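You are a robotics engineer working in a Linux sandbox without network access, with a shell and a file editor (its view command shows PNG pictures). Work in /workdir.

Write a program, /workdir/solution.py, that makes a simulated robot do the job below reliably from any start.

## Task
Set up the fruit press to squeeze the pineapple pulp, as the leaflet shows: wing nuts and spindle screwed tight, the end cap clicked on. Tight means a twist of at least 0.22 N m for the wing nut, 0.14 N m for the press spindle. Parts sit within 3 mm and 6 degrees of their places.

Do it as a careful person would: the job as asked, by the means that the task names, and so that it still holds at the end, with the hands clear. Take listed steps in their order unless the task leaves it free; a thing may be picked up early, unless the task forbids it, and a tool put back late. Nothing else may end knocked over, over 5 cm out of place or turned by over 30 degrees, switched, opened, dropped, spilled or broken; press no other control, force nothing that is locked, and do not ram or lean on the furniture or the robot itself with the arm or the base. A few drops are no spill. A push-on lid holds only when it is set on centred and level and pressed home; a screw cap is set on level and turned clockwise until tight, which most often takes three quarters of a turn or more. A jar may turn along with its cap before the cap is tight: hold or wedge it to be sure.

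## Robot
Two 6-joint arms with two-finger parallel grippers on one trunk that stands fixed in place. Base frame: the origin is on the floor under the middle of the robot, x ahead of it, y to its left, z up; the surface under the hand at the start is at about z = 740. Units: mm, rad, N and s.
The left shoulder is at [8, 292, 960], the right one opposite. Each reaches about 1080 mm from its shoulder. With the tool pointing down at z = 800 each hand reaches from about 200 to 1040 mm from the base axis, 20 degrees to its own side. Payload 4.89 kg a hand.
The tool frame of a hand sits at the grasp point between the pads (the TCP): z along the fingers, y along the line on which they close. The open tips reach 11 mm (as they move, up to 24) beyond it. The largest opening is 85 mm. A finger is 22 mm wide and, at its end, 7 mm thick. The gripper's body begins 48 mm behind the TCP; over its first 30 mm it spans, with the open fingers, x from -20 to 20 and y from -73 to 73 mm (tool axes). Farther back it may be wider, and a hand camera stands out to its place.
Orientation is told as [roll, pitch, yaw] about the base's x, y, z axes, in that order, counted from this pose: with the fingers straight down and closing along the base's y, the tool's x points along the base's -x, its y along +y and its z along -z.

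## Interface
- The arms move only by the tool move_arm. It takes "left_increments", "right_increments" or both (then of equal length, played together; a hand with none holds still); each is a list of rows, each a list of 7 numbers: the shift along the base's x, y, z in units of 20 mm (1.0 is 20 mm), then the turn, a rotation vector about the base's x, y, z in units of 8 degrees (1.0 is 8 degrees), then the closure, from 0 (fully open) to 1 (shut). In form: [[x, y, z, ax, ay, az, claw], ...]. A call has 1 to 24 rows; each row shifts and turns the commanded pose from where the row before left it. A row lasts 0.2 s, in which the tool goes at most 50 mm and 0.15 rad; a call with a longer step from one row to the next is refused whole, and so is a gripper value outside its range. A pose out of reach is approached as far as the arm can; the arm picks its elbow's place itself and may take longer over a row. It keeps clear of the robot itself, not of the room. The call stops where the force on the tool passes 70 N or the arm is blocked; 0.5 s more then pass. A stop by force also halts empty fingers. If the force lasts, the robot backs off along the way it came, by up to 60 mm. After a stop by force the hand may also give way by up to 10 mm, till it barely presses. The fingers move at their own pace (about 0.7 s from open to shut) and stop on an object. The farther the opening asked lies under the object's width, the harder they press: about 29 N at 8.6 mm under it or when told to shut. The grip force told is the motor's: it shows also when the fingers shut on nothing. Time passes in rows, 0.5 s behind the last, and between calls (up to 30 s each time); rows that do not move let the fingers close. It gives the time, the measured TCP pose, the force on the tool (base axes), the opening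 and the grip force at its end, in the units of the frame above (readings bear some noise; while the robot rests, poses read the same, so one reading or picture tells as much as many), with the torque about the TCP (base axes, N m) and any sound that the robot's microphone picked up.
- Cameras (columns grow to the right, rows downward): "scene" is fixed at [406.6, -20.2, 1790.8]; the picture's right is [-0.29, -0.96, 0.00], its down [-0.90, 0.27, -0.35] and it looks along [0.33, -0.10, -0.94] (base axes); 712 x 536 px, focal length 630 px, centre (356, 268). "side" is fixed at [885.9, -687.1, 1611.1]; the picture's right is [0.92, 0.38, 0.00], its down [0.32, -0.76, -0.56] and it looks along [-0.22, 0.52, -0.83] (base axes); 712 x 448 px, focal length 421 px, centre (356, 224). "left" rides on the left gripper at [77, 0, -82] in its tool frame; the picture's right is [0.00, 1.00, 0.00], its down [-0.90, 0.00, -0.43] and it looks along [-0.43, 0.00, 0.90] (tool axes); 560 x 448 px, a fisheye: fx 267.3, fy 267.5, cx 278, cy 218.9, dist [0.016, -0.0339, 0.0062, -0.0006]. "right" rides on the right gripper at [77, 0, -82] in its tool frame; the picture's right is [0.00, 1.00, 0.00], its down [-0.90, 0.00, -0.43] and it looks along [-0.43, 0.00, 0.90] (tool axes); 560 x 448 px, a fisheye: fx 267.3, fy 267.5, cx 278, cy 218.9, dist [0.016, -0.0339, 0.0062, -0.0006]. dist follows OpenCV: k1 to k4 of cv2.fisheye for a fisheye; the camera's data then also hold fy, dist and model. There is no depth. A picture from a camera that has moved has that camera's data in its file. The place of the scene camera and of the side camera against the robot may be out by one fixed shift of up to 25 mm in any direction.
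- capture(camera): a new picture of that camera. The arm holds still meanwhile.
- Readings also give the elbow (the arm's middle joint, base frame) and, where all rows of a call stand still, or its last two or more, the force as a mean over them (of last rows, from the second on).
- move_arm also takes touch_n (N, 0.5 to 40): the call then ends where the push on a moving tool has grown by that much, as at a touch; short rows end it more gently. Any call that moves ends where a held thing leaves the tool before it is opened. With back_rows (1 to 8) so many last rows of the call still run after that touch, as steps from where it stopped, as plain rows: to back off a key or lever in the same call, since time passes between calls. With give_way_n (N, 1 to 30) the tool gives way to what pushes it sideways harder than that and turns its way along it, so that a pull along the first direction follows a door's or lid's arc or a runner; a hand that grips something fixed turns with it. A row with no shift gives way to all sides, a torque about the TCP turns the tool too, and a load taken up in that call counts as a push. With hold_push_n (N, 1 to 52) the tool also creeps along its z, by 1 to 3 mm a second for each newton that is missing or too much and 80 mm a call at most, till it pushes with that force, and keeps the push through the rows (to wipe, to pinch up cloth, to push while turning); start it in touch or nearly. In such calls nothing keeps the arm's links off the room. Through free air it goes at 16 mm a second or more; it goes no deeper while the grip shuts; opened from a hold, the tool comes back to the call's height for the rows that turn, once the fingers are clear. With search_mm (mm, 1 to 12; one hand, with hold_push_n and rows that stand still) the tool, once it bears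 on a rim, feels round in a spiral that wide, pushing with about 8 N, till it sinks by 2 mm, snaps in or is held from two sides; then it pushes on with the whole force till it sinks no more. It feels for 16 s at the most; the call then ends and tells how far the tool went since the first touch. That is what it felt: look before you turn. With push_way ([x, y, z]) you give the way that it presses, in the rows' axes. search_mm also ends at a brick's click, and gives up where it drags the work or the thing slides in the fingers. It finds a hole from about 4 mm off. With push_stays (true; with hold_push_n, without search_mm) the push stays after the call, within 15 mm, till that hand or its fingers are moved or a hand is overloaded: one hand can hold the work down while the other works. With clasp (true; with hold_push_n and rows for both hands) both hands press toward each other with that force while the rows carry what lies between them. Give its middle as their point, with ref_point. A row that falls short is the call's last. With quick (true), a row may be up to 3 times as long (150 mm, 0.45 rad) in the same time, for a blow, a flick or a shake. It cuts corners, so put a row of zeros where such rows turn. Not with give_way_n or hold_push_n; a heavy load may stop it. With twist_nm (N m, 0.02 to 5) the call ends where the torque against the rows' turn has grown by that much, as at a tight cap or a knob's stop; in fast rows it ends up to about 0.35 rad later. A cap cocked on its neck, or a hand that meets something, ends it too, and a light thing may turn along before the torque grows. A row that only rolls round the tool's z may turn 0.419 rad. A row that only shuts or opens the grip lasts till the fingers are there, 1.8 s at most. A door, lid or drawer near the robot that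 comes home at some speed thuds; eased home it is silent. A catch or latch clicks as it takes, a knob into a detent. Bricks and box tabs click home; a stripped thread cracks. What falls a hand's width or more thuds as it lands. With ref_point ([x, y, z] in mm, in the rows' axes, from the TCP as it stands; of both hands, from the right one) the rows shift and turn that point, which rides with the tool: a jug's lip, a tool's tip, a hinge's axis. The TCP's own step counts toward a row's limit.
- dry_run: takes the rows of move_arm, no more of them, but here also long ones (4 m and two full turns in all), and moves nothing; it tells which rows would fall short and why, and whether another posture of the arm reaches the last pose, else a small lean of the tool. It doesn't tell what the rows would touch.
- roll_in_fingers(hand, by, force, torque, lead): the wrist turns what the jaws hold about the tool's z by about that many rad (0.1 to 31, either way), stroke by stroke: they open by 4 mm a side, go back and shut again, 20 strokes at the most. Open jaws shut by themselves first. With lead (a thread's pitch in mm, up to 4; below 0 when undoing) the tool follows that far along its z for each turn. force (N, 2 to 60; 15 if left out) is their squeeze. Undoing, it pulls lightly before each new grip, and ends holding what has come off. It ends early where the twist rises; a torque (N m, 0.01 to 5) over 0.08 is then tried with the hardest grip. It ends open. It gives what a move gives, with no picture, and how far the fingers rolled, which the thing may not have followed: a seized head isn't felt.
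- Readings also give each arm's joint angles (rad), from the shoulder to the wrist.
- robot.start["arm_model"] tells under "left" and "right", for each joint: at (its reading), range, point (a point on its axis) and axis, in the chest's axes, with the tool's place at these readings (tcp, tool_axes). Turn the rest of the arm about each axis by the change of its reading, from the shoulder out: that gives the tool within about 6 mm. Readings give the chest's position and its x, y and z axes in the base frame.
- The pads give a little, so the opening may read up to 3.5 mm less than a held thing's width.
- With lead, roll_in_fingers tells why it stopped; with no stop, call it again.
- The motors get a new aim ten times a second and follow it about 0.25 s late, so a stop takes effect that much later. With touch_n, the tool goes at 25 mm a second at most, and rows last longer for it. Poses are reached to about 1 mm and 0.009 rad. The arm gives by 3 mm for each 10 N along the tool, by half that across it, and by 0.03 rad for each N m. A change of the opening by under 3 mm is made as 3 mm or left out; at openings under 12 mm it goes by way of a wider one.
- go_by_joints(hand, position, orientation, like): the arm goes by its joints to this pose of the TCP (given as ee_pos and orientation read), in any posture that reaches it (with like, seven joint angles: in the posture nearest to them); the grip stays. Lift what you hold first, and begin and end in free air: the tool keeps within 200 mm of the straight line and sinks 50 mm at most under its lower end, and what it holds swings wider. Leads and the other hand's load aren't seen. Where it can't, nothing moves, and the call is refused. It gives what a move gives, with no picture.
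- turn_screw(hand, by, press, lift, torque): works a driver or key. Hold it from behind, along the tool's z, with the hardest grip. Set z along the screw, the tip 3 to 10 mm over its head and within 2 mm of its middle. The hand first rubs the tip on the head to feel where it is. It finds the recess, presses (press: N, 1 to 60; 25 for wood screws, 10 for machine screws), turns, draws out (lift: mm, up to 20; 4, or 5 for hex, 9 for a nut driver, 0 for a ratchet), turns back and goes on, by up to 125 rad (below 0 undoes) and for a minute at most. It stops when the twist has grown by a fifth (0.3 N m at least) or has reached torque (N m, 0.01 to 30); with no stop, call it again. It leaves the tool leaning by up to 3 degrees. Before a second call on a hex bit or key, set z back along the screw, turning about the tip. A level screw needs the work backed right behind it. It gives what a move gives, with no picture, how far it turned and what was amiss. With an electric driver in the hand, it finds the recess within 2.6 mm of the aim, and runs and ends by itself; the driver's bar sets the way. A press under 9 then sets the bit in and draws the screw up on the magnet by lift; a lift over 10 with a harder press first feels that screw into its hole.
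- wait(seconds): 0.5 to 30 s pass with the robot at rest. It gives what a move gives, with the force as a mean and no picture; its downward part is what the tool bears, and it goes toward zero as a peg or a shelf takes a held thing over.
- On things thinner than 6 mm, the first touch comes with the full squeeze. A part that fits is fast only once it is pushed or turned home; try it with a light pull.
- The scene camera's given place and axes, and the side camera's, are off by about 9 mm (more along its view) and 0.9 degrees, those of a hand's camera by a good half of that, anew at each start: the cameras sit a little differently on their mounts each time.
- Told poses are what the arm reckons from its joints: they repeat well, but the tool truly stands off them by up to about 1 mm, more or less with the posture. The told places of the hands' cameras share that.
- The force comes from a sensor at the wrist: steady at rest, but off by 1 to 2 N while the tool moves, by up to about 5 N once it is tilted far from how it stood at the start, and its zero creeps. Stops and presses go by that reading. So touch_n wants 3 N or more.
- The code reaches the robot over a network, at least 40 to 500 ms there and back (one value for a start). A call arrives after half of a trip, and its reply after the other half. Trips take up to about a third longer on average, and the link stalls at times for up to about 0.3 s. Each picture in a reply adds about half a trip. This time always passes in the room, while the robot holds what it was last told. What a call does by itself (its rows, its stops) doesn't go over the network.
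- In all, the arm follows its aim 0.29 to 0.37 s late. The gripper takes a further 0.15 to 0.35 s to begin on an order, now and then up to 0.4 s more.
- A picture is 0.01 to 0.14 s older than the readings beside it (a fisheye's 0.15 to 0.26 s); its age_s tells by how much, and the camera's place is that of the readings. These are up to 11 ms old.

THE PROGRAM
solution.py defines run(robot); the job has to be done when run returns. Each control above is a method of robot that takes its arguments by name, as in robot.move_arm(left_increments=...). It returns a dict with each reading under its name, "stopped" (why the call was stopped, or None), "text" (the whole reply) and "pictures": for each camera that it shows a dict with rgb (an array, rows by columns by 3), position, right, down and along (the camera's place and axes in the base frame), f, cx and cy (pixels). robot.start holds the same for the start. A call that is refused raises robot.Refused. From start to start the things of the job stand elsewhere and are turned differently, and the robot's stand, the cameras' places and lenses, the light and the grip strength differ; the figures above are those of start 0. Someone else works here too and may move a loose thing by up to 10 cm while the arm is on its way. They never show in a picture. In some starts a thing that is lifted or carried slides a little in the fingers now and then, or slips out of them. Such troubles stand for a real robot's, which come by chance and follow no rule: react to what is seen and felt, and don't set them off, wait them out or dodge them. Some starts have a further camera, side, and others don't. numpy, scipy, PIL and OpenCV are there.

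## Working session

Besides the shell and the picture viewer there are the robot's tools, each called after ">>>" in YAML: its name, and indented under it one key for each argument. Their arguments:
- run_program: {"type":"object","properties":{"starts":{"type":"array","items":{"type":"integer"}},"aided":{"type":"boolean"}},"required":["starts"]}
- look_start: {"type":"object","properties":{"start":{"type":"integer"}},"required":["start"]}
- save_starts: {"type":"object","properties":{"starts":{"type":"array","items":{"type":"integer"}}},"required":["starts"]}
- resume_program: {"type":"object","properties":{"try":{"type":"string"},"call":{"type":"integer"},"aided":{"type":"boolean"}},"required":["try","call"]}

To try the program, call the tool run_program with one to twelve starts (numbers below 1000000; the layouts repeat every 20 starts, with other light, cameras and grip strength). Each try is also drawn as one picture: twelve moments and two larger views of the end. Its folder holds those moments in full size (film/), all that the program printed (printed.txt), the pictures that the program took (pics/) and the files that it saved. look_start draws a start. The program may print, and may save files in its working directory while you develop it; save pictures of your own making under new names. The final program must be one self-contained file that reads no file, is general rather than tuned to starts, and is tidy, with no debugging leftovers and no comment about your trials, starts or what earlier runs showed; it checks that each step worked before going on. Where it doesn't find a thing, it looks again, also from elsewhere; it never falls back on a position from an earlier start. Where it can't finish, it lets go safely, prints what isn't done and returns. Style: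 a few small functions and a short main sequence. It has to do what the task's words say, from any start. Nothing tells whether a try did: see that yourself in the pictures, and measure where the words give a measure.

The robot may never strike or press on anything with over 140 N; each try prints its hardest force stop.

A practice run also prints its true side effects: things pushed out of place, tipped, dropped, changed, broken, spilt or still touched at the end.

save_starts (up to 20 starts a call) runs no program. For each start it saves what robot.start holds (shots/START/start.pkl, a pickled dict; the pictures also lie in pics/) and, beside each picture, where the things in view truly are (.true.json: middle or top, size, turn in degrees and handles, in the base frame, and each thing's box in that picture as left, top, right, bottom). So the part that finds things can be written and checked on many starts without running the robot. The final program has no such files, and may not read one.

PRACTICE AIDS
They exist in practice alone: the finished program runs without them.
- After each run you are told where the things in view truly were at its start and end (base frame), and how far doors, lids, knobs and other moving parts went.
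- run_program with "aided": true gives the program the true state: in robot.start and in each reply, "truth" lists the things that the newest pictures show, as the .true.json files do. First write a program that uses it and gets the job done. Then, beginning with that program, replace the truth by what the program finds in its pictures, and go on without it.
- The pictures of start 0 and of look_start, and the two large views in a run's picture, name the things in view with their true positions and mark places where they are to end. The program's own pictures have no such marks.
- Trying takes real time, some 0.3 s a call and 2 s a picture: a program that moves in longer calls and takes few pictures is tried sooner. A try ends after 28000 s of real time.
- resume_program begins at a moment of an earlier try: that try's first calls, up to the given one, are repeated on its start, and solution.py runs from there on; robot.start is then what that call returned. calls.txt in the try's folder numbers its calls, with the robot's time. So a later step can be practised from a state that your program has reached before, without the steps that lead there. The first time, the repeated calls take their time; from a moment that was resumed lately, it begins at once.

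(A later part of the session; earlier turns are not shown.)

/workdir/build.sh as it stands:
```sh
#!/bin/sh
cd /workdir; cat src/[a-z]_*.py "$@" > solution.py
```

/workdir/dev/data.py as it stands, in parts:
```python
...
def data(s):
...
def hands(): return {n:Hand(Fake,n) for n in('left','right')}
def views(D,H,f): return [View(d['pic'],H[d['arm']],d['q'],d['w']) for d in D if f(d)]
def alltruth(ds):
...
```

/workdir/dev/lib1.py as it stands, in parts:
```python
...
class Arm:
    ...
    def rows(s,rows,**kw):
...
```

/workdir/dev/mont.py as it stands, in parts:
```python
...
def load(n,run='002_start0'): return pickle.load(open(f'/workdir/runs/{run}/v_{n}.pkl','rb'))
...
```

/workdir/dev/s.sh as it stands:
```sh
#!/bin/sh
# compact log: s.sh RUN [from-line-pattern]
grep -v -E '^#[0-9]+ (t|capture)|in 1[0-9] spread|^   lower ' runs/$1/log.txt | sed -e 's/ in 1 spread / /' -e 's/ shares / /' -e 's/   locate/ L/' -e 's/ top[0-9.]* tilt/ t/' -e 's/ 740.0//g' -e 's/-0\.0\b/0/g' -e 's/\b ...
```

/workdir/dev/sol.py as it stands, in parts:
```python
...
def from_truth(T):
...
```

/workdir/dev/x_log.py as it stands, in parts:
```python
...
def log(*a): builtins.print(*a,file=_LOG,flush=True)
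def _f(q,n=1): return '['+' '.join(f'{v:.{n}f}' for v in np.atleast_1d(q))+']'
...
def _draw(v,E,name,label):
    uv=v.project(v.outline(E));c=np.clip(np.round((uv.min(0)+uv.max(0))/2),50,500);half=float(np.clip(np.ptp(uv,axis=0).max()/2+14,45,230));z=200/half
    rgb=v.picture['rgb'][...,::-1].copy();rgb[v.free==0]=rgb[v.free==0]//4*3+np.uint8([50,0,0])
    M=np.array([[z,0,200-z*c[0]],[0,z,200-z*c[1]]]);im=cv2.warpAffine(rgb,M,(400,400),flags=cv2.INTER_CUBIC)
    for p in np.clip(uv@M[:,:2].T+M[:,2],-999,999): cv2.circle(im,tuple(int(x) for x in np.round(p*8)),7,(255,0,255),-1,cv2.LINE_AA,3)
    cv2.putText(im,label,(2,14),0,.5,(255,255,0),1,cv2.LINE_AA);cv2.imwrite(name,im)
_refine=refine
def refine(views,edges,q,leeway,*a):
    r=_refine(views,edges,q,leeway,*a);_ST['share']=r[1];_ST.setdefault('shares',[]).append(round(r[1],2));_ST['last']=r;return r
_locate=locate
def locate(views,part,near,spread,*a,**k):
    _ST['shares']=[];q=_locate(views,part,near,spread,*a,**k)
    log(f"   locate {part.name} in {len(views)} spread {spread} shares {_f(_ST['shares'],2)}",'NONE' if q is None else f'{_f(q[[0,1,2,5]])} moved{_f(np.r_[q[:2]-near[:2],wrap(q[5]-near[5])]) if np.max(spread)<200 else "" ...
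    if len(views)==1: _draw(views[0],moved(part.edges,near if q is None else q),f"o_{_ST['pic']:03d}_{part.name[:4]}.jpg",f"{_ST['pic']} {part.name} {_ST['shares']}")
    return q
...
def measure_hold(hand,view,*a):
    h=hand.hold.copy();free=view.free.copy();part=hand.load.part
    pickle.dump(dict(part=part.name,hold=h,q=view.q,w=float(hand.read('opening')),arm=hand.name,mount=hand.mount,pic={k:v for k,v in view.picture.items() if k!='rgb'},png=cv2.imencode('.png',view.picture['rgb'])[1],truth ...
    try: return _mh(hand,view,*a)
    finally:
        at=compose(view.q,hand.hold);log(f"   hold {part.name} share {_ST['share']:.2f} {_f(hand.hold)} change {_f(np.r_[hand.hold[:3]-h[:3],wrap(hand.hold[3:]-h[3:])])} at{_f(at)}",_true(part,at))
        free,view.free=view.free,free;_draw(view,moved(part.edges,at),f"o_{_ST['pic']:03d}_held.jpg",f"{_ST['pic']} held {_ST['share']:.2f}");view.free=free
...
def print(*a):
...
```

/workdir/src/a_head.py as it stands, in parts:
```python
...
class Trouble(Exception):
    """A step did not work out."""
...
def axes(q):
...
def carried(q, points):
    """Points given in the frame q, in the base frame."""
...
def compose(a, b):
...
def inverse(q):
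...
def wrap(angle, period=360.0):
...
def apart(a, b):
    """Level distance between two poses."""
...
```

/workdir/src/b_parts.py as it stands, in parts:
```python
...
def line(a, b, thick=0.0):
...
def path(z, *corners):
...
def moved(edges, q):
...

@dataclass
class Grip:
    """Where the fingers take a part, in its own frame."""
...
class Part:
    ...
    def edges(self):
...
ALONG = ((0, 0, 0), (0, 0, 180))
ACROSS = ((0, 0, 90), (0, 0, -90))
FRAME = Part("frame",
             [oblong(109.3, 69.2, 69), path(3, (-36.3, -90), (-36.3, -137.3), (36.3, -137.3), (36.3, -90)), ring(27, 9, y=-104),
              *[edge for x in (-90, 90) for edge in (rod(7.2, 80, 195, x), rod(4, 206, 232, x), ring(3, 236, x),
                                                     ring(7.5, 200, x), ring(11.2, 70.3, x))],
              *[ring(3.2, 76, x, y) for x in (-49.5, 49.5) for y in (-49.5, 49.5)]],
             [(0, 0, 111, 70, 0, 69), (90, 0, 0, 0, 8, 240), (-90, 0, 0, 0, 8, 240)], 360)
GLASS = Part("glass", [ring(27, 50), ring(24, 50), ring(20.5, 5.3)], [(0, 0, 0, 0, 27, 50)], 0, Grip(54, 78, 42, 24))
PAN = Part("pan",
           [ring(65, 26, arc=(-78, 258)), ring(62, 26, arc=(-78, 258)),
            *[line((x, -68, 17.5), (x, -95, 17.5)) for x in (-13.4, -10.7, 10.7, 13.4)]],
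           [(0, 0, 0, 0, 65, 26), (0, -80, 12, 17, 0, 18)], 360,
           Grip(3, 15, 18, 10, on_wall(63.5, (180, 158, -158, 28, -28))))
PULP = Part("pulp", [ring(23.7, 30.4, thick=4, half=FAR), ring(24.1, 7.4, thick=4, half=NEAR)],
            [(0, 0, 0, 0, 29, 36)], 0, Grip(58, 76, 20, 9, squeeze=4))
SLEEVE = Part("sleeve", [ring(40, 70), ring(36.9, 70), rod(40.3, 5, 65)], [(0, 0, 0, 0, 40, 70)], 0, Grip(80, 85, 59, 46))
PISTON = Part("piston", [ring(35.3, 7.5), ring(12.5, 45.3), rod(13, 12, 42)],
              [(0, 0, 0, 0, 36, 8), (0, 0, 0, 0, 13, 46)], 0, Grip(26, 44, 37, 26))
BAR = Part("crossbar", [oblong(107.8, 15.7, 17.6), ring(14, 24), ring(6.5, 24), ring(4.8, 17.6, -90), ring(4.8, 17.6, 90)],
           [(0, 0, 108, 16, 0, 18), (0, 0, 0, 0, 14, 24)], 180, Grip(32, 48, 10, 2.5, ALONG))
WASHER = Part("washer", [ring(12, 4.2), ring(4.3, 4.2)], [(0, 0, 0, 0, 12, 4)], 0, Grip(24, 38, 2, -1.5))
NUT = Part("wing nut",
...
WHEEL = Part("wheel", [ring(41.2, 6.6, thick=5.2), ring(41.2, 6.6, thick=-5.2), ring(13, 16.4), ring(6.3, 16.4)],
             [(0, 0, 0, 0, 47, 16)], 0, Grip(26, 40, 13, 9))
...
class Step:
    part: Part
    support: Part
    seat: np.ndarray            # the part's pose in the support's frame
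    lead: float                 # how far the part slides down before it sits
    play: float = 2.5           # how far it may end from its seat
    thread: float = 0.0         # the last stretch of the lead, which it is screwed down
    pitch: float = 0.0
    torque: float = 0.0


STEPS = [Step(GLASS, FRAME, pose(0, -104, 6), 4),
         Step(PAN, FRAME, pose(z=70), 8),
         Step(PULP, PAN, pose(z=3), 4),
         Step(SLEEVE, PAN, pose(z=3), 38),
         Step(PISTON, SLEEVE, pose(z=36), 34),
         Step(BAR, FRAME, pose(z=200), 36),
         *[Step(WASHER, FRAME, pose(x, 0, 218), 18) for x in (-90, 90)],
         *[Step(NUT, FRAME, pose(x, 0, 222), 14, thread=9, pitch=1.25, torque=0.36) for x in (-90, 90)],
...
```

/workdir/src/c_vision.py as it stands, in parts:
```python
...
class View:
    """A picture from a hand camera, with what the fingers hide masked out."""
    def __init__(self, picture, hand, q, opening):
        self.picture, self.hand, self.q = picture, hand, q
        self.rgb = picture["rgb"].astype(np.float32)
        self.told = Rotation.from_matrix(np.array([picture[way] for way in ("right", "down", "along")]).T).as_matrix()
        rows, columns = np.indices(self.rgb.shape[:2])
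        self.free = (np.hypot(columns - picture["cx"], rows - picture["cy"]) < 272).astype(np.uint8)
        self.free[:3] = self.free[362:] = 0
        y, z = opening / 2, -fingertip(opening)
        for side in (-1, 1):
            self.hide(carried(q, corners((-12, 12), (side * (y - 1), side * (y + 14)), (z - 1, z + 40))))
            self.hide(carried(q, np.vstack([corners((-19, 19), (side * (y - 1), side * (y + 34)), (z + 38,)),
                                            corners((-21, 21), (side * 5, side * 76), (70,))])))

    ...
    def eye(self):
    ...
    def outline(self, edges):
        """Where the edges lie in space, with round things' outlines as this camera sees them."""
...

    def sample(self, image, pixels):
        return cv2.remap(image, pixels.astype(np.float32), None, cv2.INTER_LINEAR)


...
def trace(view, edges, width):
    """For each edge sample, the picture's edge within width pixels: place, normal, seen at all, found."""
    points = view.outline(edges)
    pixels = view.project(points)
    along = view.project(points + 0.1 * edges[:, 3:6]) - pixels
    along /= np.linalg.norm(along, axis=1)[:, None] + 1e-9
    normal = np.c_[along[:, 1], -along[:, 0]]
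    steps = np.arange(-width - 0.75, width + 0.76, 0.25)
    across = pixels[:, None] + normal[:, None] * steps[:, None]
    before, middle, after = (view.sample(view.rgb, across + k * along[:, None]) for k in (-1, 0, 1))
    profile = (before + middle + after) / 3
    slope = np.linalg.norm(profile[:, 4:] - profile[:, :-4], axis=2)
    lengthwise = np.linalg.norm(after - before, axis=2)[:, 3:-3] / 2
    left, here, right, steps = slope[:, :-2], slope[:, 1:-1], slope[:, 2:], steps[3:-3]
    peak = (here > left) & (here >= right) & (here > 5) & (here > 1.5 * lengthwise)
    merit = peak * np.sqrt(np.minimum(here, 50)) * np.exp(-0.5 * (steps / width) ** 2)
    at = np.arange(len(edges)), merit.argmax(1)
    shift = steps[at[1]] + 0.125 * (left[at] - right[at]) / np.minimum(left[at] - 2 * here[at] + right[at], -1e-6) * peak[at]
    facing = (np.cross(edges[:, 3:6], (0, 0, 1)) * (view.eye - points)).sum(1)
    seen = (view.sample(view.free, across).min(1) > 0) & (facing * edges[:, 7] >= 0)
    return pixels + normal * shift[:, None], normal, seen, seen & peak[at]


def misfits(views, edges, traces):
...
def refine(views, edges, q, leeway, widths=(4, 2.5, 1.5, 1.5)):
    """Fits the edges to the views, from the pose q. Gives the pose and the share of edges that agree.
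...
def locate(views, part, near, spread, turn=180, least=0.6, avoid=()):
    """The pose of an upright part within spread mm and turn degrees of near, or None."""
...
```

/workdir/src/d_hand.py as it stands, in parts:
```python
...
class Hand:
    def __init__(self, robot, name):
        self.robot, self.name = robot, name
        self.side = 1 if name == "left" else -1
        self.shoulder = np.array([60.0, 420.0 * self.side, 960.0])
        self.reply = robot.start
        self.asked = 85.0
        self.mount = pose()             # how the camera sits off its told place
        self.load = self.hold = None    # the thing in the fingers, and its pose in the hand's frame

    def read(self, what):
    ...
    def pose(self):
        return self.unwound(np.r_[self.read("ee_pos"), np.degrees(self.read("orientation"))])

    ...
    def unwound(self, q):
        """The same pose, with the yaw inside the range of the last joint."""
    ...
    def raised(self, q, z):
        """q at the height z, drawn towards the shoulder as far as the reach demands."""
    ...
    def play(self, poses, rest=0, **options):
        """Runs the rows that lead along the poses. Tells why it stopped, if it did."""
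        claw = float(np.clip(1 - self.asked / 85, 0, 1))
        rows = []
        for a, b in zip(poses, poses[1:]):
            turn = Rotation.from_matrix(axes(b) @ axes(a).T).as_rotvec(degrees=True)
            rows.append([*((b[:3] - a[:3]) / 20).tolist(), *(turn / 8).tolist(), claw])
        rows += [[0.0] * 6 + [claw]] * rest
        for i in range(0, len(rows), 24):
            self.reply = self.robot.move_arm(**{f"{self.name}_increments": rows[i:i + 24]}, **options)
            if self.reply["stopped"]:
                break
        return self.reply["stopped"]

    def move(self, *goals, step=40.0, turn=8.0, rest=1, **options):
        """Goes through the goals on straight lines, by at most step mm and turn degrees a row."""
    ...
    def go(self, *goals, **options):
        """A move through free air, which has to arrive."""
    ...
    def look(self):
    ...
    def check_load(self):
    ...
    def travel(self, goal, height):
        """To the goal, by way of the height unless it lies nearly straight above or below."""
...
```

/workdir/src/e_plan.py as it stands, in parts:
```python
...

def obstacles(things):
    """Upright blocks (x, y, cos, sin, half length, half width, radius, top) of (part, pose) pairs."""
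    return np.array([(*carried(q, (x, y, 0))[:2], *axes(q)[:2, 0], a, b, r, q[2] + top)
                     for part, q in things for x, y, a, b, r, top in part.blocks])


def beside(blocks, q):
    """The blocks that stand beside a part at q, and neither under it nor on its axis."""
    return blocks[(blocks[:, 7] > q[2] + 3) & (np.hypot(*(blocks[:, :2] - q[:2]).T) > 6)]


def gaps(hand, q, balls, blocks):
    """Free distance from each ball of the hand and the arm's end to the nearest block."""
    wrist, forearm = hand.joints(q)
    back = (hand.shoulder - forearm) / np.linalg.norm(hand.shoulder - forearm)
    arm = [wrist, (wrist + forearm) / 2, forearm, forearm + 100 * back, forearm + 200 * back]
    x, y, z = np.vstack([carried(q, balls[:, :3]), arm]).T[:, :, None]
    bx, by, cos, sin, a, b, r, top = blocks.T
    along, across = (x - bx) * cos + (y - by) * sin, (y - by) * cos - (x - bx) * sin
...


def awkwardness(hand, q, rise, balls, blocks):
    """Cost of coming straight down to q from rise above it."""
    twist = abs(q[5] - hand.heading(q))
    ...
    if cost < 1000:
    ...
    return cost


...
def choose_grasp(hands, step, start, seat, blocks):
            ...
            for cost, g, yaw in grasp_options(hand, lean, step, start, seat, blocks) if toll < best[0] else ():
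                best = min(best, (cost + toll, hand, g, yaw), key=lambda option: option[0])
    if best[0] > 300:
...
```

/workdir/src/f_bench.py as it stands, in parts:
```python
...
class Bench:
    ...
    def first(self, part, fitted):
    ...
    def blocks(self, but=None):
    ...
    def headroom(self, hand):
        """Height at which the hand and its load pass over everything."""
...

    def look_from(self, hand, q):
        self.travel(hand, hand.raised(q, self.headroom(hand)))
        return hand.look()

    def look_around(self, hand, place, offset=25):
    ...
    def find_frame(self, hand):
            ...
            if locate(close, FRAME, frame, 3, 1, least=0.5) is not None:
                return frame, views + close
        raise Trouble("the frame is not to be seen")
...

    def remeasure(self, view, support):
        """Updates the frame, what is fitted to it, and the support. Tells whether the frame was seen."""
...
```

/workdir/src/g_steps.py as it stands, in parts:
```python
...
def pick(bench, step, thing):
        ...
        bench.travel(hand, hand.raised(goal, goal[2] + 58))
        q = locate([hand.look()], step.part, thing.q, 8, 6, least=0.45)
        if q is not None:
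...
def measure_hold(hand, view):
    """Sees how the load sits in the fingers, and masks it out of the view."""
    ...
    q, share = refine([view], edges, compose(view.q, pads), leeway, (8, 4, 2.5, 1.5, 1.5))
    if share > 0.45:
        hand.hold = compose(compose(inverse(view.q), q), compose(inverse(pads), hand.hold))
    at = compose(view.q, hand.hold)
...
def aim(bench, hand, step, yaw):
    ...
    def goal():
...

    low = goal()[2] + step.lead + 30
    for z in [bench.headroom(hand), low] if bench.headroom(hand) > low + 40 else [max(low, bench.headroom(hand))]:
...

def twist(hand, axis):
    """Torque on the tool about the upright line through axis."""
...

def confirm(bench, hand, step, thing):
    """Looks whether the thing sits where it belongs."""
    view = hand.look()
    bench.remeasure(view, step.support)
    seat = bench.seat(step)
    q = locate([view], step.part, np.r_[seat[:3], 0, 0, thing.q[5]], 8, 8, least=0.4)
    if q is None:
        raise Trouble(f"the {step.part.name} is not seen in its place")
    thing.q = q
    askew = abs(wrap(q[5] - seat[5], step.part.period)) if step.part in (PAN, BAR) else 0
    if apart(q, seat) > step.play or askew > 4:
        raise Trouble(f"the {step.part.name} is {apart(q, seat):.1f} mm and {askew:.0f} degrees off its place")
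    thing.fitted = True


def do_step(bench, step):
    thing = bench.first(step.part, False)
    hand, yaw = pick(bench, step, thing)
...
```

View /tmp/m.png

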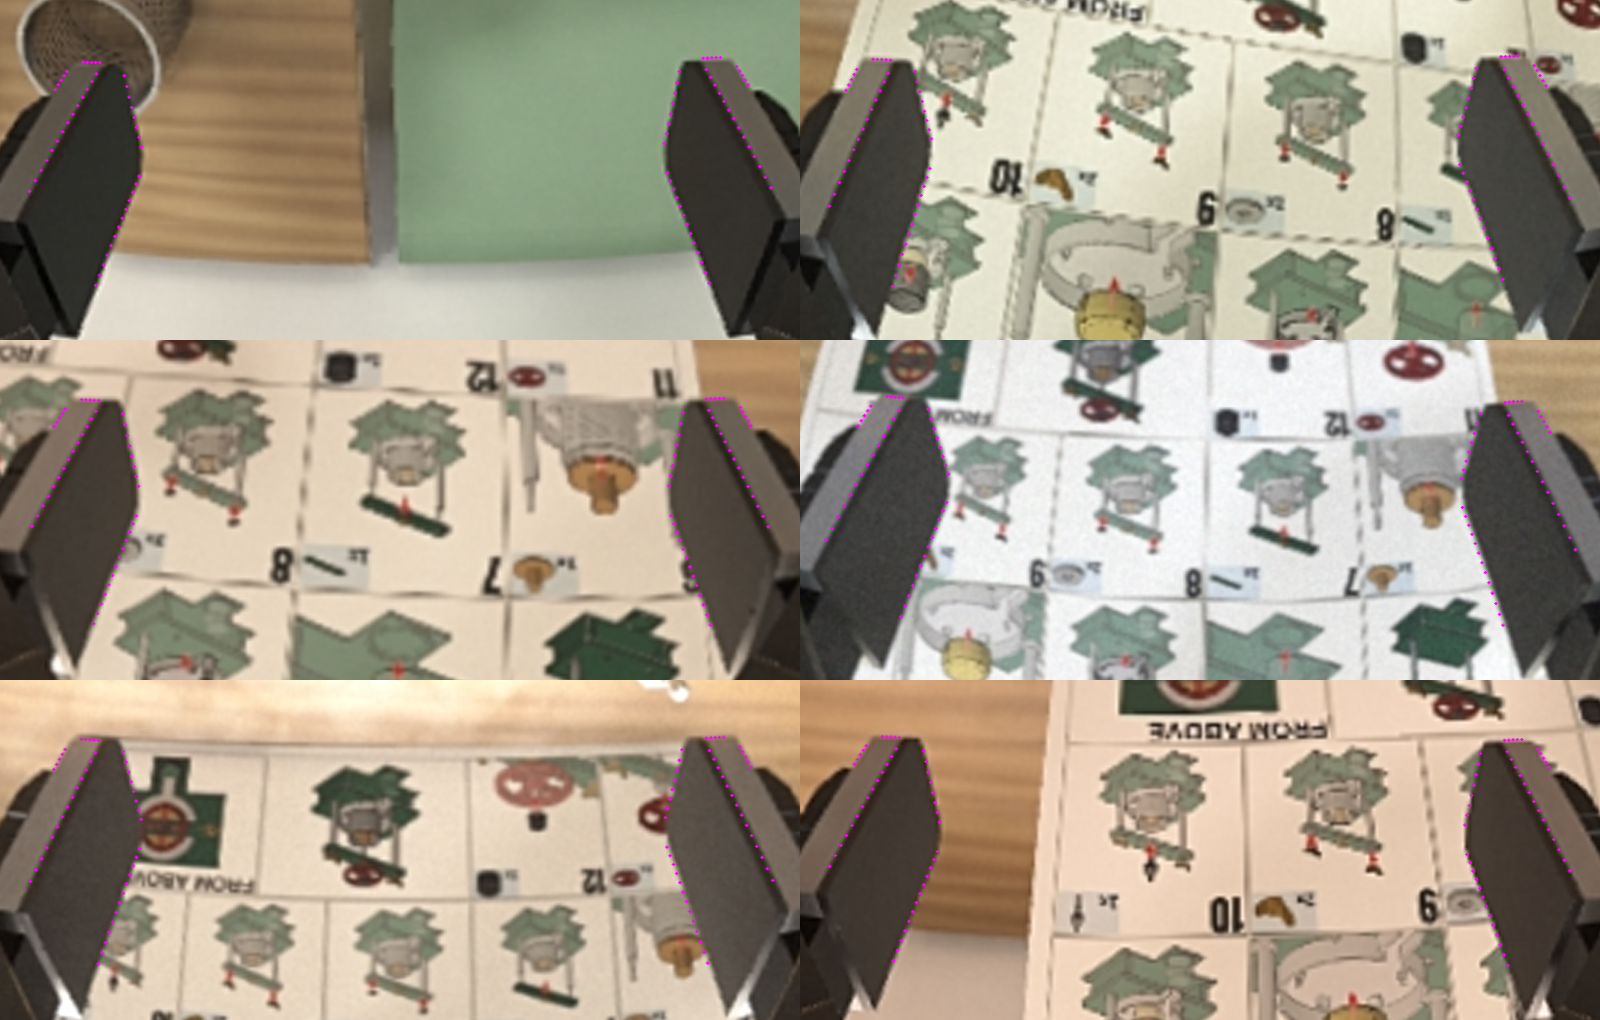

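```bash
cd /workdir/dev && sed -n 1,60p x_collect.py | cut -c1-200 | head -50; cat > f3.py <<'E'
from data import *
M=pickle.load(open('mounts_best.pkl','rb'))
PADS=np.vstack([line((a,s*b,c),(d,s*e,f)) for s in(-1,1) for a,b,c,d,e,f in ((-11,44.3,-6,-11,44.3,22),(10.2,42.5,-8,10.2,42.5,18),(-8,42.5,-10.6,8,42.5,-10.6),(-11,44.5,-8,-11,48,-8),(-11,49.4,-6,-11,49.4,0))])
import copy
def joint(hand,vs,frame,wt):
    leeway=np.array([8,8,8,1,1,1]);edges=FRAME.edges
    bare=[copy.copy(v) for v in vs]
    for v in bare: v.free=np.ones_like(v.free)
    x=np.r_[hand.mount/leeway,0,0,0]
    def res(x):
        hand.mount=x[:6]*leeway
        return np.r_[misfits(vs,moved(edges,frame+pose(x[6],x[7],yaw=x[8])),T),np.concatenate([misfits([v],moved(PADS,v.q),[t]) for v,t in zip(bare,P)]*wt),0.3*x[:6]]
    for w in(6,4,3,2,1.5,1.5):
        T=[trace(v,moved(edges,frame+pose(x[6],x[7],yaw=x[8])),min(w,2.5)) for v in vs];P=[trace(v,moved(PADS,v.q),w) for v in bare]
        f=least_squares(res,x,loss='cauchy',f_scale=w/4,max_nfev=15);x=f.x;res(x)
    rp=np.concatenate([misfits([v],moved(PADS,v.q),[t]) for v,t in zip(bare,P)]);rf=misfits(vs,moved(edges,frame+pose(x[6],x[7],yaw=x[8])),T)
    return (abs(rp)<.8).sum()/len(PADS)/len(vs),(abs(rf)<.8).mean()
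R={0:[],1:[]};OUT=[]
for s in range(20):
    D=data(s);H=hands();o={}
    for arm in H:
        h=H[arm];h.mount=M[s][arm].copy();F=M[s][arm+'F']
        vs=views(D,H,lambda d:d['arm']==arm and(d['tag']=='calib' or d['tag']=='survey' and apart(d['q'],F)<330))
        for k in(0,1):
            if k: sh=joint(h,vs,F,2);o[arm]=h.mount.copy();o[arm+'F']=F;print(s,arm,(h.mount-M[s][arm]).round(2),np.round(sh,2))
            for part in (GLASS,PAN,SLEEVE,PISTON,BAR,WASHER,WHEEL):
                ds=[d for d in D if d['arm']==arm and d['tag'].split(' ',1)[-1]==part.name]
                if len(ds)!=3: continue
                T=[[q for p,q in from_truth(d['truth']) if p is part] for d in ds]
                if not all(T): continue
                t=min(T[1],key=lambda q:apart(q,ds[1]['q']))
                if any(min(apart(t,q) for q in TT)>1.5 for TT in T): continue
                r=[refine([View(d['pic'],h,d['q'],d['w'])],part.edges,t,(3,3,0,0,0,3*(part.period>0))) for d in ds]
                if min(x[1] for x in r)>.6: R[k].append(np.r_[r[0][0][:2]-r[1][0][:2],r[2][0][:2]-r[1][0][:2],r[1][0][:2]-t[:2]])
    OUT.append(o)
pickle.dump(OUT,open('mounts_joint.pkl','wb'))
for k in R: a=np.array(R[k]);print(k,len(a),'high-hover, other-hover, hover-true',a.std(0).round(2),np.percentile(abs(a),95,axis=0).round(2))
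E
python3 f3.py
```

```text
def run(robot):
    H=[Hand(robot,'left'),Hand(robot,'right')];D=[];T=[]
    def learn(tr):
        for p,q in from_truth(tr):
            T[:]=[t for t in T if not(t[0] is p and(p not in(WASHER,NUT) or apart(t[1],q)<20))]+[(p,q)]
    def shot(h,tag):
        r=robot.capture(camera=h.name);pic=dict(r['pictures'][h.name]);pic['png']=cv2.imencode('.png',pic.pop('rgb'))[1]
        learn(r['truth']);D.append(dict(tag=tag,arm=h.name,pic=pic,q=h.pose,w=float(h.read('opening')),truth=r['truth'],j=h.read('joint angles')))
    def park(h): h.travel(pose(450,470*h.side,1080),1040)
    learn(robot.start['truth'])
    try:
        for h in H: park(h)
        for h in H:
            for x,y in[(540,400),(790,400),(790,120),(540,120)]:
                h.travel(pose(x,y*h.side,1040),1040);shot(h,'survey')
            F=[q for p,q in T if p is FRAME][0]
            for a in(-120,0,120):
                h.travel(h.raised(pose(*F[:2],yaw=h.heading(F)+a),1040),1040);shot(h,'calib')
            for part in([GLASS,PAN,PULP,SLEEVE,PISTON] if h.side>0 else [BAR,WASHER,NUT,CAP,SPINDLE,WHEEL]):
                def plan():
                    q=[q for p,q in T if p is part][0];B=obstacles([t for t in T if t[1] is not q]);g=part.grip;balls=hand_balls(g.gap)
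                    c=[(awkwardness(h,a,55,balls,B)+abs(lean)/5,a) for lean in(0,15,-15,28) for x in g.spots for a in[h.unwound(compose(q,grasp(g,x,lean)))]]
                    return min(c,key=lambda c:c[0])[1],balls,B,q
                a,balls,B,q=plan();h.asked=part.grip.gap
                h.travel(h.raised(a,1040),1040);shot(h,'high '+part.name)
                a,balls,B,q=plan();a=a+pose(z=55)
                h.travel(a,1040);shot(h,'hover '+part.name)
                for t in(180,120,-120):
                    b=h.unwound(a+pose(yaw=t));b[4]=0
                    if abs(b[5]-h.heading(b))>168: b[5]=h.heading(b)+np.clip(b[5]-h.heading(b),-165,165)
                    if all(gaps(h,v,balls,B).min()>15 and h.slack(v)>10 for v in np.linspace(a,b,12)):
                        h.go(b,rest=2);shot(h,'other '+part.name);break
            h.asked=85;park(h)
    finally: pickle.dump(D,open('data.pkl','wb'))
0 left [-0.98  0.11 -0.08  0.02  0.14  0.06] [0.7  0.86]
0 right [-1.43 -1.47 -0.06 -0.24  0.21  0.07] [0.67 0.84]
1 left [-0.15  0.85  0.29  0.15  0.    0.05] [0.66 0.85]
1 right [-1.43  1.16  0.24  0.2   0.23  0.05] [0.53 0.86]
2 left [-0.26  0.6   0.01  0.09  0.03  0.07] [0.5  0.87]
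2 right [-1.96  1.2   0.37  0.21  0.3   0.07] [0.64 0.79]
3 left [ 0.77  0.54 -0.02  0.09 -0.12  0.01] [0.63 0.81]
3 right [ 0.    1.31  0.2   0.21  0.01 -0.02] [0.7  0.83]
4 left [-0.56 -1.46 -0.26 -0.24  0.12 -0.1 ] [0.6  0.79]
4 right [ 0.88 -1.85 -0.47 -0.32 -0.13 -0.04] [0.48 0.79]
5 left [-0.33 -1.32  0.02 -0.2   0.05 -0.04] [0.59 0.82]
5 right [ 1.03 -1.14 -0.07 -0.19 -0.16 -0.02] [0.63 0.84]
6 left [ 1.4  -0.19 -0.11 -0.05 -0.22 -0.02] [0.63 0.82]
6 right [ 1.58  1.17 -0.12  0.17 -0.21 -0.08] [0.61 0.84]
7 left [ 0.64  0.23  0.07  0.03 -0.09 -0.04] [0.62 0.84]
7 right [-1.05  1.82  0.34  0.3   0.19 -0.03] [0.53 0.83]
8 left [ 0.86  0.11 -0.45  0.01 -0.14 -0.04] [0.66 0.83]
8 right [-0.94  0.93  0.1   0.15  0.15  0.  ] [0.43 0.87]
9 left [ 0.77 -0.3   0.09 -0.03 -0.11 -0.07] [0.59 0.86]
9 right [ 1.59  1.08 -0.25  0.19 -0.22 -0.07] [0.56 0.81]
10 left [-0.82 -1.28  0.07 -0.22  0.14 -0.  ] [0.5  0.84]
10 right [-0.76 -2.06 -0.21 -0.37  0.35 -0.9 ] [0.47 0.81]
11 left [-0.76 -0.5  -0.05 -0.09  0.12  0.05] [0.6  0.84]
11 right [-0.88 -1.85  0.52 -0.28  0.14  0.05] [0.39 0.81]
12 left [ 0.73  0.17  0.32  0.05 -0.12 -0.05] [0.62 0.89]
12 right [-0.22  1.66  0.13  0.28  0.05 -0.06] [0.61 0.83]
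13 left [ 0.91  0.79  0.33  0.13 -0.17 -0.  ] [0.6  0.82]
13 right [-0.44  2.64  0.34  0.42  0.1  -0.12] [0.49 0.82]
14 left [-1.08 -1.84 -0.15 -0.3   0.19 -0.03] [0.63 0.76]
14 right [-0.2  -2.17 -0.49 -0.36  0.01  0.09] [0.46 0.83]
15 left [-0.06  1.    0.31  0.18 -0.02  0.13] [0.51 0.82]
15 right [-1.66  1.32 -0.08  0.22  0.24 -0.  ] [0.41 0.82]
16 left [-0.09  0.53  0.23  0.11  0.    0.05] [0.53 0.87]
16 right [-1.05  1.23  0.07  0.2   0.19 -0.07] [0.38 0.86]
17 left [-0.78 -0.15  0.02 -0.03  0.1   0.06] [0.62 0.87]
17 right [-2.29 -0.79  0.18 -0.1   0.35  0.12] [0.64 0.79]
18 left [ 0.25 -1.1  -0.07 -0.19 -0.04 -0.04] [0.49 0.83]
18 right [ 1.83 -0.5  -0.95 -0.09 -0.23 -0.1 ] [0.63 0.84]
19 left [-1.38  0.38 -0.35  0.05  0.24  0.04] [0.5  0.82]
19 right [-2.59 -0.67  0.32 -0.08  0.4   0.1 ] [0.55 0.81]
0 130 high-hover, other-hover, hover-true [0.32 0.29 0.32 0.28 1.11 0.84] [0.61 0.66 0.62 0.58 1.86 1.63]
1 127 high-hover, other-hover, hover-true [0.8  0.69 1.23 1.21 0.88 0.64] [1.51 1.24 2.12 2.3  1.92 1.15]
```

```bash
cd /workdir
python3 - <<'E'
import re
def sub(f,a,b,n=1):
    s=open(f).read();assert a in s,(f,a);open(f,'w').write(s.replace(a,b,n))
B='src/b_parts.py'
sub(B,'Grip(24, 38, 2, -1.5))','Grip(24, 38, 2, -1.5, ACROSS))')
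sub(B,'''ACROSS = ((0, 0, 90), (0, 0, -90))
''','''ACROSS = tuple((0, 0, yaw) for yaw in (90, -90, 80, -80, 100, -100))
PADS = np.vstack([line(np.multiply(a, (1, side, 1)), np.multiply(b, (1, side, 1))) for side in (-1, 1) for a, b in (
    ((-11, 44.3, -6), (-11, 44.3, 22)), ((10.2, 42.5, -8), (10.2, 42.5, 18)), ((-8, 42.5, -10.6), (8, 42.5, -10.6)),
    ((-11, 44.5, -8), (-11, 48, -8)), ((-11, 49.4, -6), (-11, 49.4, 0)))])
''')
sub(B,"    play: float = 2.5           # how far it may end from its seat\n","    short: float = 3.0          # if it stops this far over its seat or less, it has not caught on a rim\n")
sub(B,"Step(GLASS, FRAME, pose(0, -104, 6), 4)","Step(GLASS, FRAME, pose(0, -104, 6), 4, short=2)")
sub(B,"Step(PULP, PAN, pose(z=3), 4)","Step(PULP, PAN, pose(z=4), 8, short=7)")
sub(B,"Step(SLEEVE, PAN, pose(z=3), 38)","Step(SLEEVE, PAN, pose(z=4), 38)")
sub(B,"Step(PISTON, SLEEVE, pose(z=36), 34)","Step(PISTON, SLEEVE, pose(z=36), 34, short=7)")
sub(B,"pose(x, 0, 218), 18)","pose(x, 0, 218), 18, short=6)")
s=open(B).read()
s=s.replace('''@dataclass
class Step:''','''def obstacles(things):
    """Upright blocks (x, y, cos, sin, half length, half width, radius, foot, top) of (part, pose) pairs."""
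    return np.array([(*carried(q, (x, y, 0))[:2], *axes(q)[:2, 0], a, b, r, q[2], q[2] + top)
                     for part, q in things for x, y, a, b, r, top in part.blocks]).reshape(-1, 9)


def outside(blocks, x, y):
    """Level distance of the places x, y from each block; below 0 within its outline."""
    bx, by, cos, sin, a, b, r = blocks.T[:7]
    along, across = abs((x - bx) * cos + (y - by) * sin) - a, abs((y - by) * cos - (x - bx) * sin) - b
    return np.hypot(np.maximum(along, 0), np.maximum(across, 0)) + np.minimum(np.maximum(along, across), 0) - r


@dataclass
class Step:''')
open(B,'w').write(s)
C='src/c_vision.py'
sub(C,'''        self.picture, self.hand, self.q = picture, hand, q
''','''        self.picture, self.hand, self.q = picture, hand, q
        self.blocks = obstacles([])
''')
sub(C,'''    def sample(self''','''    def covered(self, points):
        """Which of the points have a block in front of them. Wide round blocks are open at the top."""
        (x, y, z), (radius, foot, top) = points.T[:, :, None], self.blocks.T[6:]
        way = np.clip((np.linspace(foot, top, 8)[:, None] - z) / (self.eye[2] - z), 0, 1)
        crossed = outside(self.blocks, x + way * (self.eye[0] - x), y + way * (self.eye[1] - y)) < 1
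        gap = outside(self.blocks, x, y)
        behind = np.where((gap > 2.5) | (z < foot - 1), crossed.any(0), (gap < -2.5) & (radius > 30) & ~crossed[-1])
        return (behind & (z < top - 1)).any(1)

    def sample(self''')
sub(C,"    seen = (view.sample(view.free, across).min(1) > 0) & (facing * edges[:, 7] >= 0)","    seen = (view.sample(view.free, across).min(1) > 0) & (facing * edges[:, 7] >= 0) & ~view.covered(points)")
s=open(C).read().rstrip('\n')+'''


def find_pads(hand, views):
    """How the open fingers stand off the told TCP. They are what all the views have in common."""
    common = np.median([view.rgb for view in views], axis=0)
    view = View({**views[0].picture, "rgb": common}, hand, views[0].q, 85)
    view.free[:] = 1
    q, _ = refine([view], PADS, view.q, (2, 2, 1, 0, 0, 0), (6, 4, 2.5, 1.5, 1.5))
    return compose(hand.offset, compose(inverse(view.q), q))


'''
open(C,'w').write(s)
D='src/d_hand.py'
sub(D,"        self.load = self.hold = None","        self.offset = pose()            # how the middle of the pads stands off the told TCP\n        self.load = self.hold = None")
sub(D,'''return self.unwound(np.r_[self.read("ee_pos"), np.degrees(self.read("orientation"))])''','''return self.unwound(compose(np.r_[self.read("ee_pos"), np.degrees(self.read("orientation"))], self.offset))''')
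sub(D,'''            rows.append([*((b[:3] - a[:3]) / 20).tolist(), *(turn / 8).tolist(), claw])''','''            shift = carried(b, -self.offset[:3]) - carried(a, -self.offset[:3])
            rows.append([*(shift / 20).tolist(), *(turn / 8).tolist(), claw])''')
E_='src/e_plan.py'
s=open(E_).read()
a=s.index('def obstacles');b=s.index('def beside');s=s[:a]+s[b:]
s=s.replace('blocks[:, 7] > q[2] + 3','blocks[:, 8] > q[2] + 3')
a=s.index('    bx, by, cos, sin, a, b, r, top = blocks.T');b=s.index('def awkwardness')
s=s[:a]+'''    distance = np.hypot(np.maximum(outside(blocks, x, y), 0), np.maximum(z - blocks[:, 8], 0))
    return distance.min(1, initial=999) - np.r_[balls[:, 3], [55] * len(arm)]


'''+s[b:]
s=s.replace('''                best = min(best, (cost + toll, hand''','''                crossing = 2 * (hand.side * start[1] < 0)
                best = min(best, (cost + toll + crossing, hand''')
open(E_,'w').write(s)
F='src/f_bench.py'
sub(F,'''    def look_from(self, hand, q):
        self.travel(hand, hand.raised(q, self.headroom(hand)))
        return hand.look()
''','''    def look(self, hand):
        view = hand.look()
        view.blocks = self.blocks(hand.load)
        return view

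    def look_from(self, hand, q):
        self.travel(hand, hand.raised(q, self.headroom(hand)))
        return self.look(hand)
''')
sub(F,'''                return frame, views + close''','''                hand.offset = find_pads(hand, views + close)
                return frame, views + close''')
s=open(F).read()
a=s.index('    def remeasure')
s=s[:a]+'''    def remeasure(self, views, support):
        """Updates the frame, what is fitted to it, and the support. Tells whether the frame was seen."""
        frame = self.first(FRAME, True)
        q = locate(views, FRAME, frame.q, 8, 3, least=0.5)
        if q is None:
            q = locate(views, FRAME, frame.q, 130, 40, least=0.5)
        if q is None:
            return False
        shift = compose(q, inverse(frame.q))
        for thing in self.things:
            if thing.fitted:
                thing.q = compose(shift, thing.q)
        if support is not FRAME:
            thing = self.first(support, True)
            q, share = refine(views, support.edges, thing.q, (1, 1, 0, 0, 0, 0.5 * (support.period > 0)), (2, 1.5))
            if share > 0.5 and apart(q, thing.q) < 2:
                thing.q = q
        return True


'''
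open(F,'w').write(s)
G='src/g_steps.py'
sub(G,"locate([hand.look()], step.part, thing.q, 8, 6, least=0.45)","locate([bench.look(hand)], step.part, thing.q, 8, 6, least=0.55)")
sub(G,"    if share > 0.45:\n","    if share > 0.6 and part is PAN:\n")
s=open(G).read()
a=s.index('    low = goal()[2]');b=s.index('def twist')
s=s[:a]+'''    views = []
    for x, y in ((30, 45), (30, -45), (80, 0), (-20, 0)):
        views.append(bench.look_from(hand, hand.unwound(compose(goal(), pose(x, y)))))
        hand.check_load()
        measure_hold(hand, views[-1])
        if len(views) > 1 and bench.remeasure(views, step.support):
            break
    else:
        raise Trouble("the frame is not clear to see")
    bench.travel(hand, hand.raised(goal(), goal()[2] + step.lead + 20))
    hand.check_load()
    measure_hold(hand, bench.look(hand))
    return goal()


def lower(hand, goal, step):
    """Lets the load down till it sits, or till it meets its thread. Tells whether it got there."""
    hand.go(goal + pose(z=step.lead + 10), step=6)
    hand.move(goal + pose(z=step.lead + 4), step=3, touch_n=4)
    hand.move(goal - pose(z=4), step=3, touch_n=4)
    if hand.pose[2] > goal[2] + step.thread + step.short:
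        hand.play([], rest=3, hold_push_n=8, search_mm=3, push_way=[0, 0, -1])
    return hand.pose[2] < goal[2] + step.thread + step.short


'''+s[b:]
a=s.index('def confirm');b=s.index('def do_step')
s=s[:a]+'''def confirm(bench, hand, step, thing):
    """Looks from two places whether the thing sits where it belongs."""
    views = [bench.look(hand), bench.look_from(hand, hand.unwound(compose(hand.pose, pose(70, 30))))]
    bench.remeasure(views, step.support)
    seat = bench.seat(step)
    q = locate(views, step.part, np.r_[seat[:3], 0, 0, thing.q[5]], 8, 8, least=0.4)
    if q is None:
        raise Trouble(f"the {step.part.name} is not seen in its place")
    thing.q = q
    refine(views, step.part.edges, q, (1, 1, 2, 2, 2, step.part.period > 0))
    askew = abs(wrap(q[5] - seat[5], step.part.period)) if step.part in (PAN, BAR) else 0
    if apart(q, seat) > 2.8 or askew > 4:
        raise Trouble(f"the {step.part.name} is {apart(q, seat):.1f} mm and {askew:.0f} degrees off its place")
    thing.fitted = True


'''+s[b:]
open(G,'w').write(s)
X='dev/x_log.py'
sub(X,"    r=_refine(views,edges,q,leeway,*a);_ST['share']=r[1]","    r=_refine(views,edges,q,leeway,*a)\n    if leeway[2:4]==(2,2): log(f'   free fit {_f(r[0])} {r[1]:.2f}')\n    elif leeway[:3]==(1,1,0): log(f'   support {_f(r[0][[0,1,2,5]])} moved{_f(r[0][:2]-q[:2])} {r[1]:.2f}')\n    elif leeway[:3]==(2,2,1): log(f'   pads {_f(compose(inverse(q),r[0])[:3])} {r[1]:.2f}')\n    _ST['share']=r[1]")
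sub(X,"_ST.setdefault('shares',[]).append(round(r[1],2))","_ST.setdefault('shares',[]).append(round(float(r[1]),2))")
sub(X,"if len(views)==1: _draw(views[0],","if len(views)<=2: _draw(views[-1],")
sub(X,"mount=hand.mount,","mount=hand.mount,offset=hand.offset,")
sub(X,"    for p in np.clip(uv@M","    uv=uv[trace(v,E,1.5)[2]]\n    for p in np.clip(uv@M")
E
./build.sh dev/x_log.py && cat > /tmp/a.py <<'E'
import sys;sys.path.insert(0,'/workdir/dev')
from data import *
M=pickle.load(open('/workdir/dev/mounts_best.pkl','rb'))
for s in (0,2,5,9,13,19):
    D=data(s);H=hands()
    for arm in H:
        H[arm].mount=M[s][arm].copy()
        vs=views(D,H,lambda d:d['arm']==arm and d['tag'] in('survey','calib'))
        print(s,arm,find_pads(H[arm],vs).round(1))
v=vs[0];v.blocks=obstacles(alltruth(D[:3]));print(v.covered(moved(FRAME.edges,M[19]['rightF'])[:,:3]).mean())
E
python3 /tmp/a.py
```

```text
0 left [ 0.3  0.9  0.1  0.  -0.   0. ]
0 right [ 1.2  1.1  0.2  0.  -0.   0. ]
2 left [-1.   0.1 -0.1  0.  -0.   0. ]
2 right [-1.1  1.6  0.2  0.  -0.   0. ]
5 left [ 0.8  0.6  0.9  0.  -0.  -0. ]
5 right [ 1.4 -0.8  0.  -0.  -0.  -0. ]
9 left [-0.4 -0.6  0.6  0.  -0.   0. ]
9 right [-0.7 -1.1 -0.3  0.  -0.  -0. ]
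13 left [-0.9 -0.4  0.1  0.  -0.   0. ]
13 right [-2.2  0.4 -0.4  0.  -0.   0. ]
19 left [-0.5  1.2 -0.2  0.  -0.   0. ]
19 right [ 0.3  2.  -0.1  0.  -0.   0. ]
0.0
```

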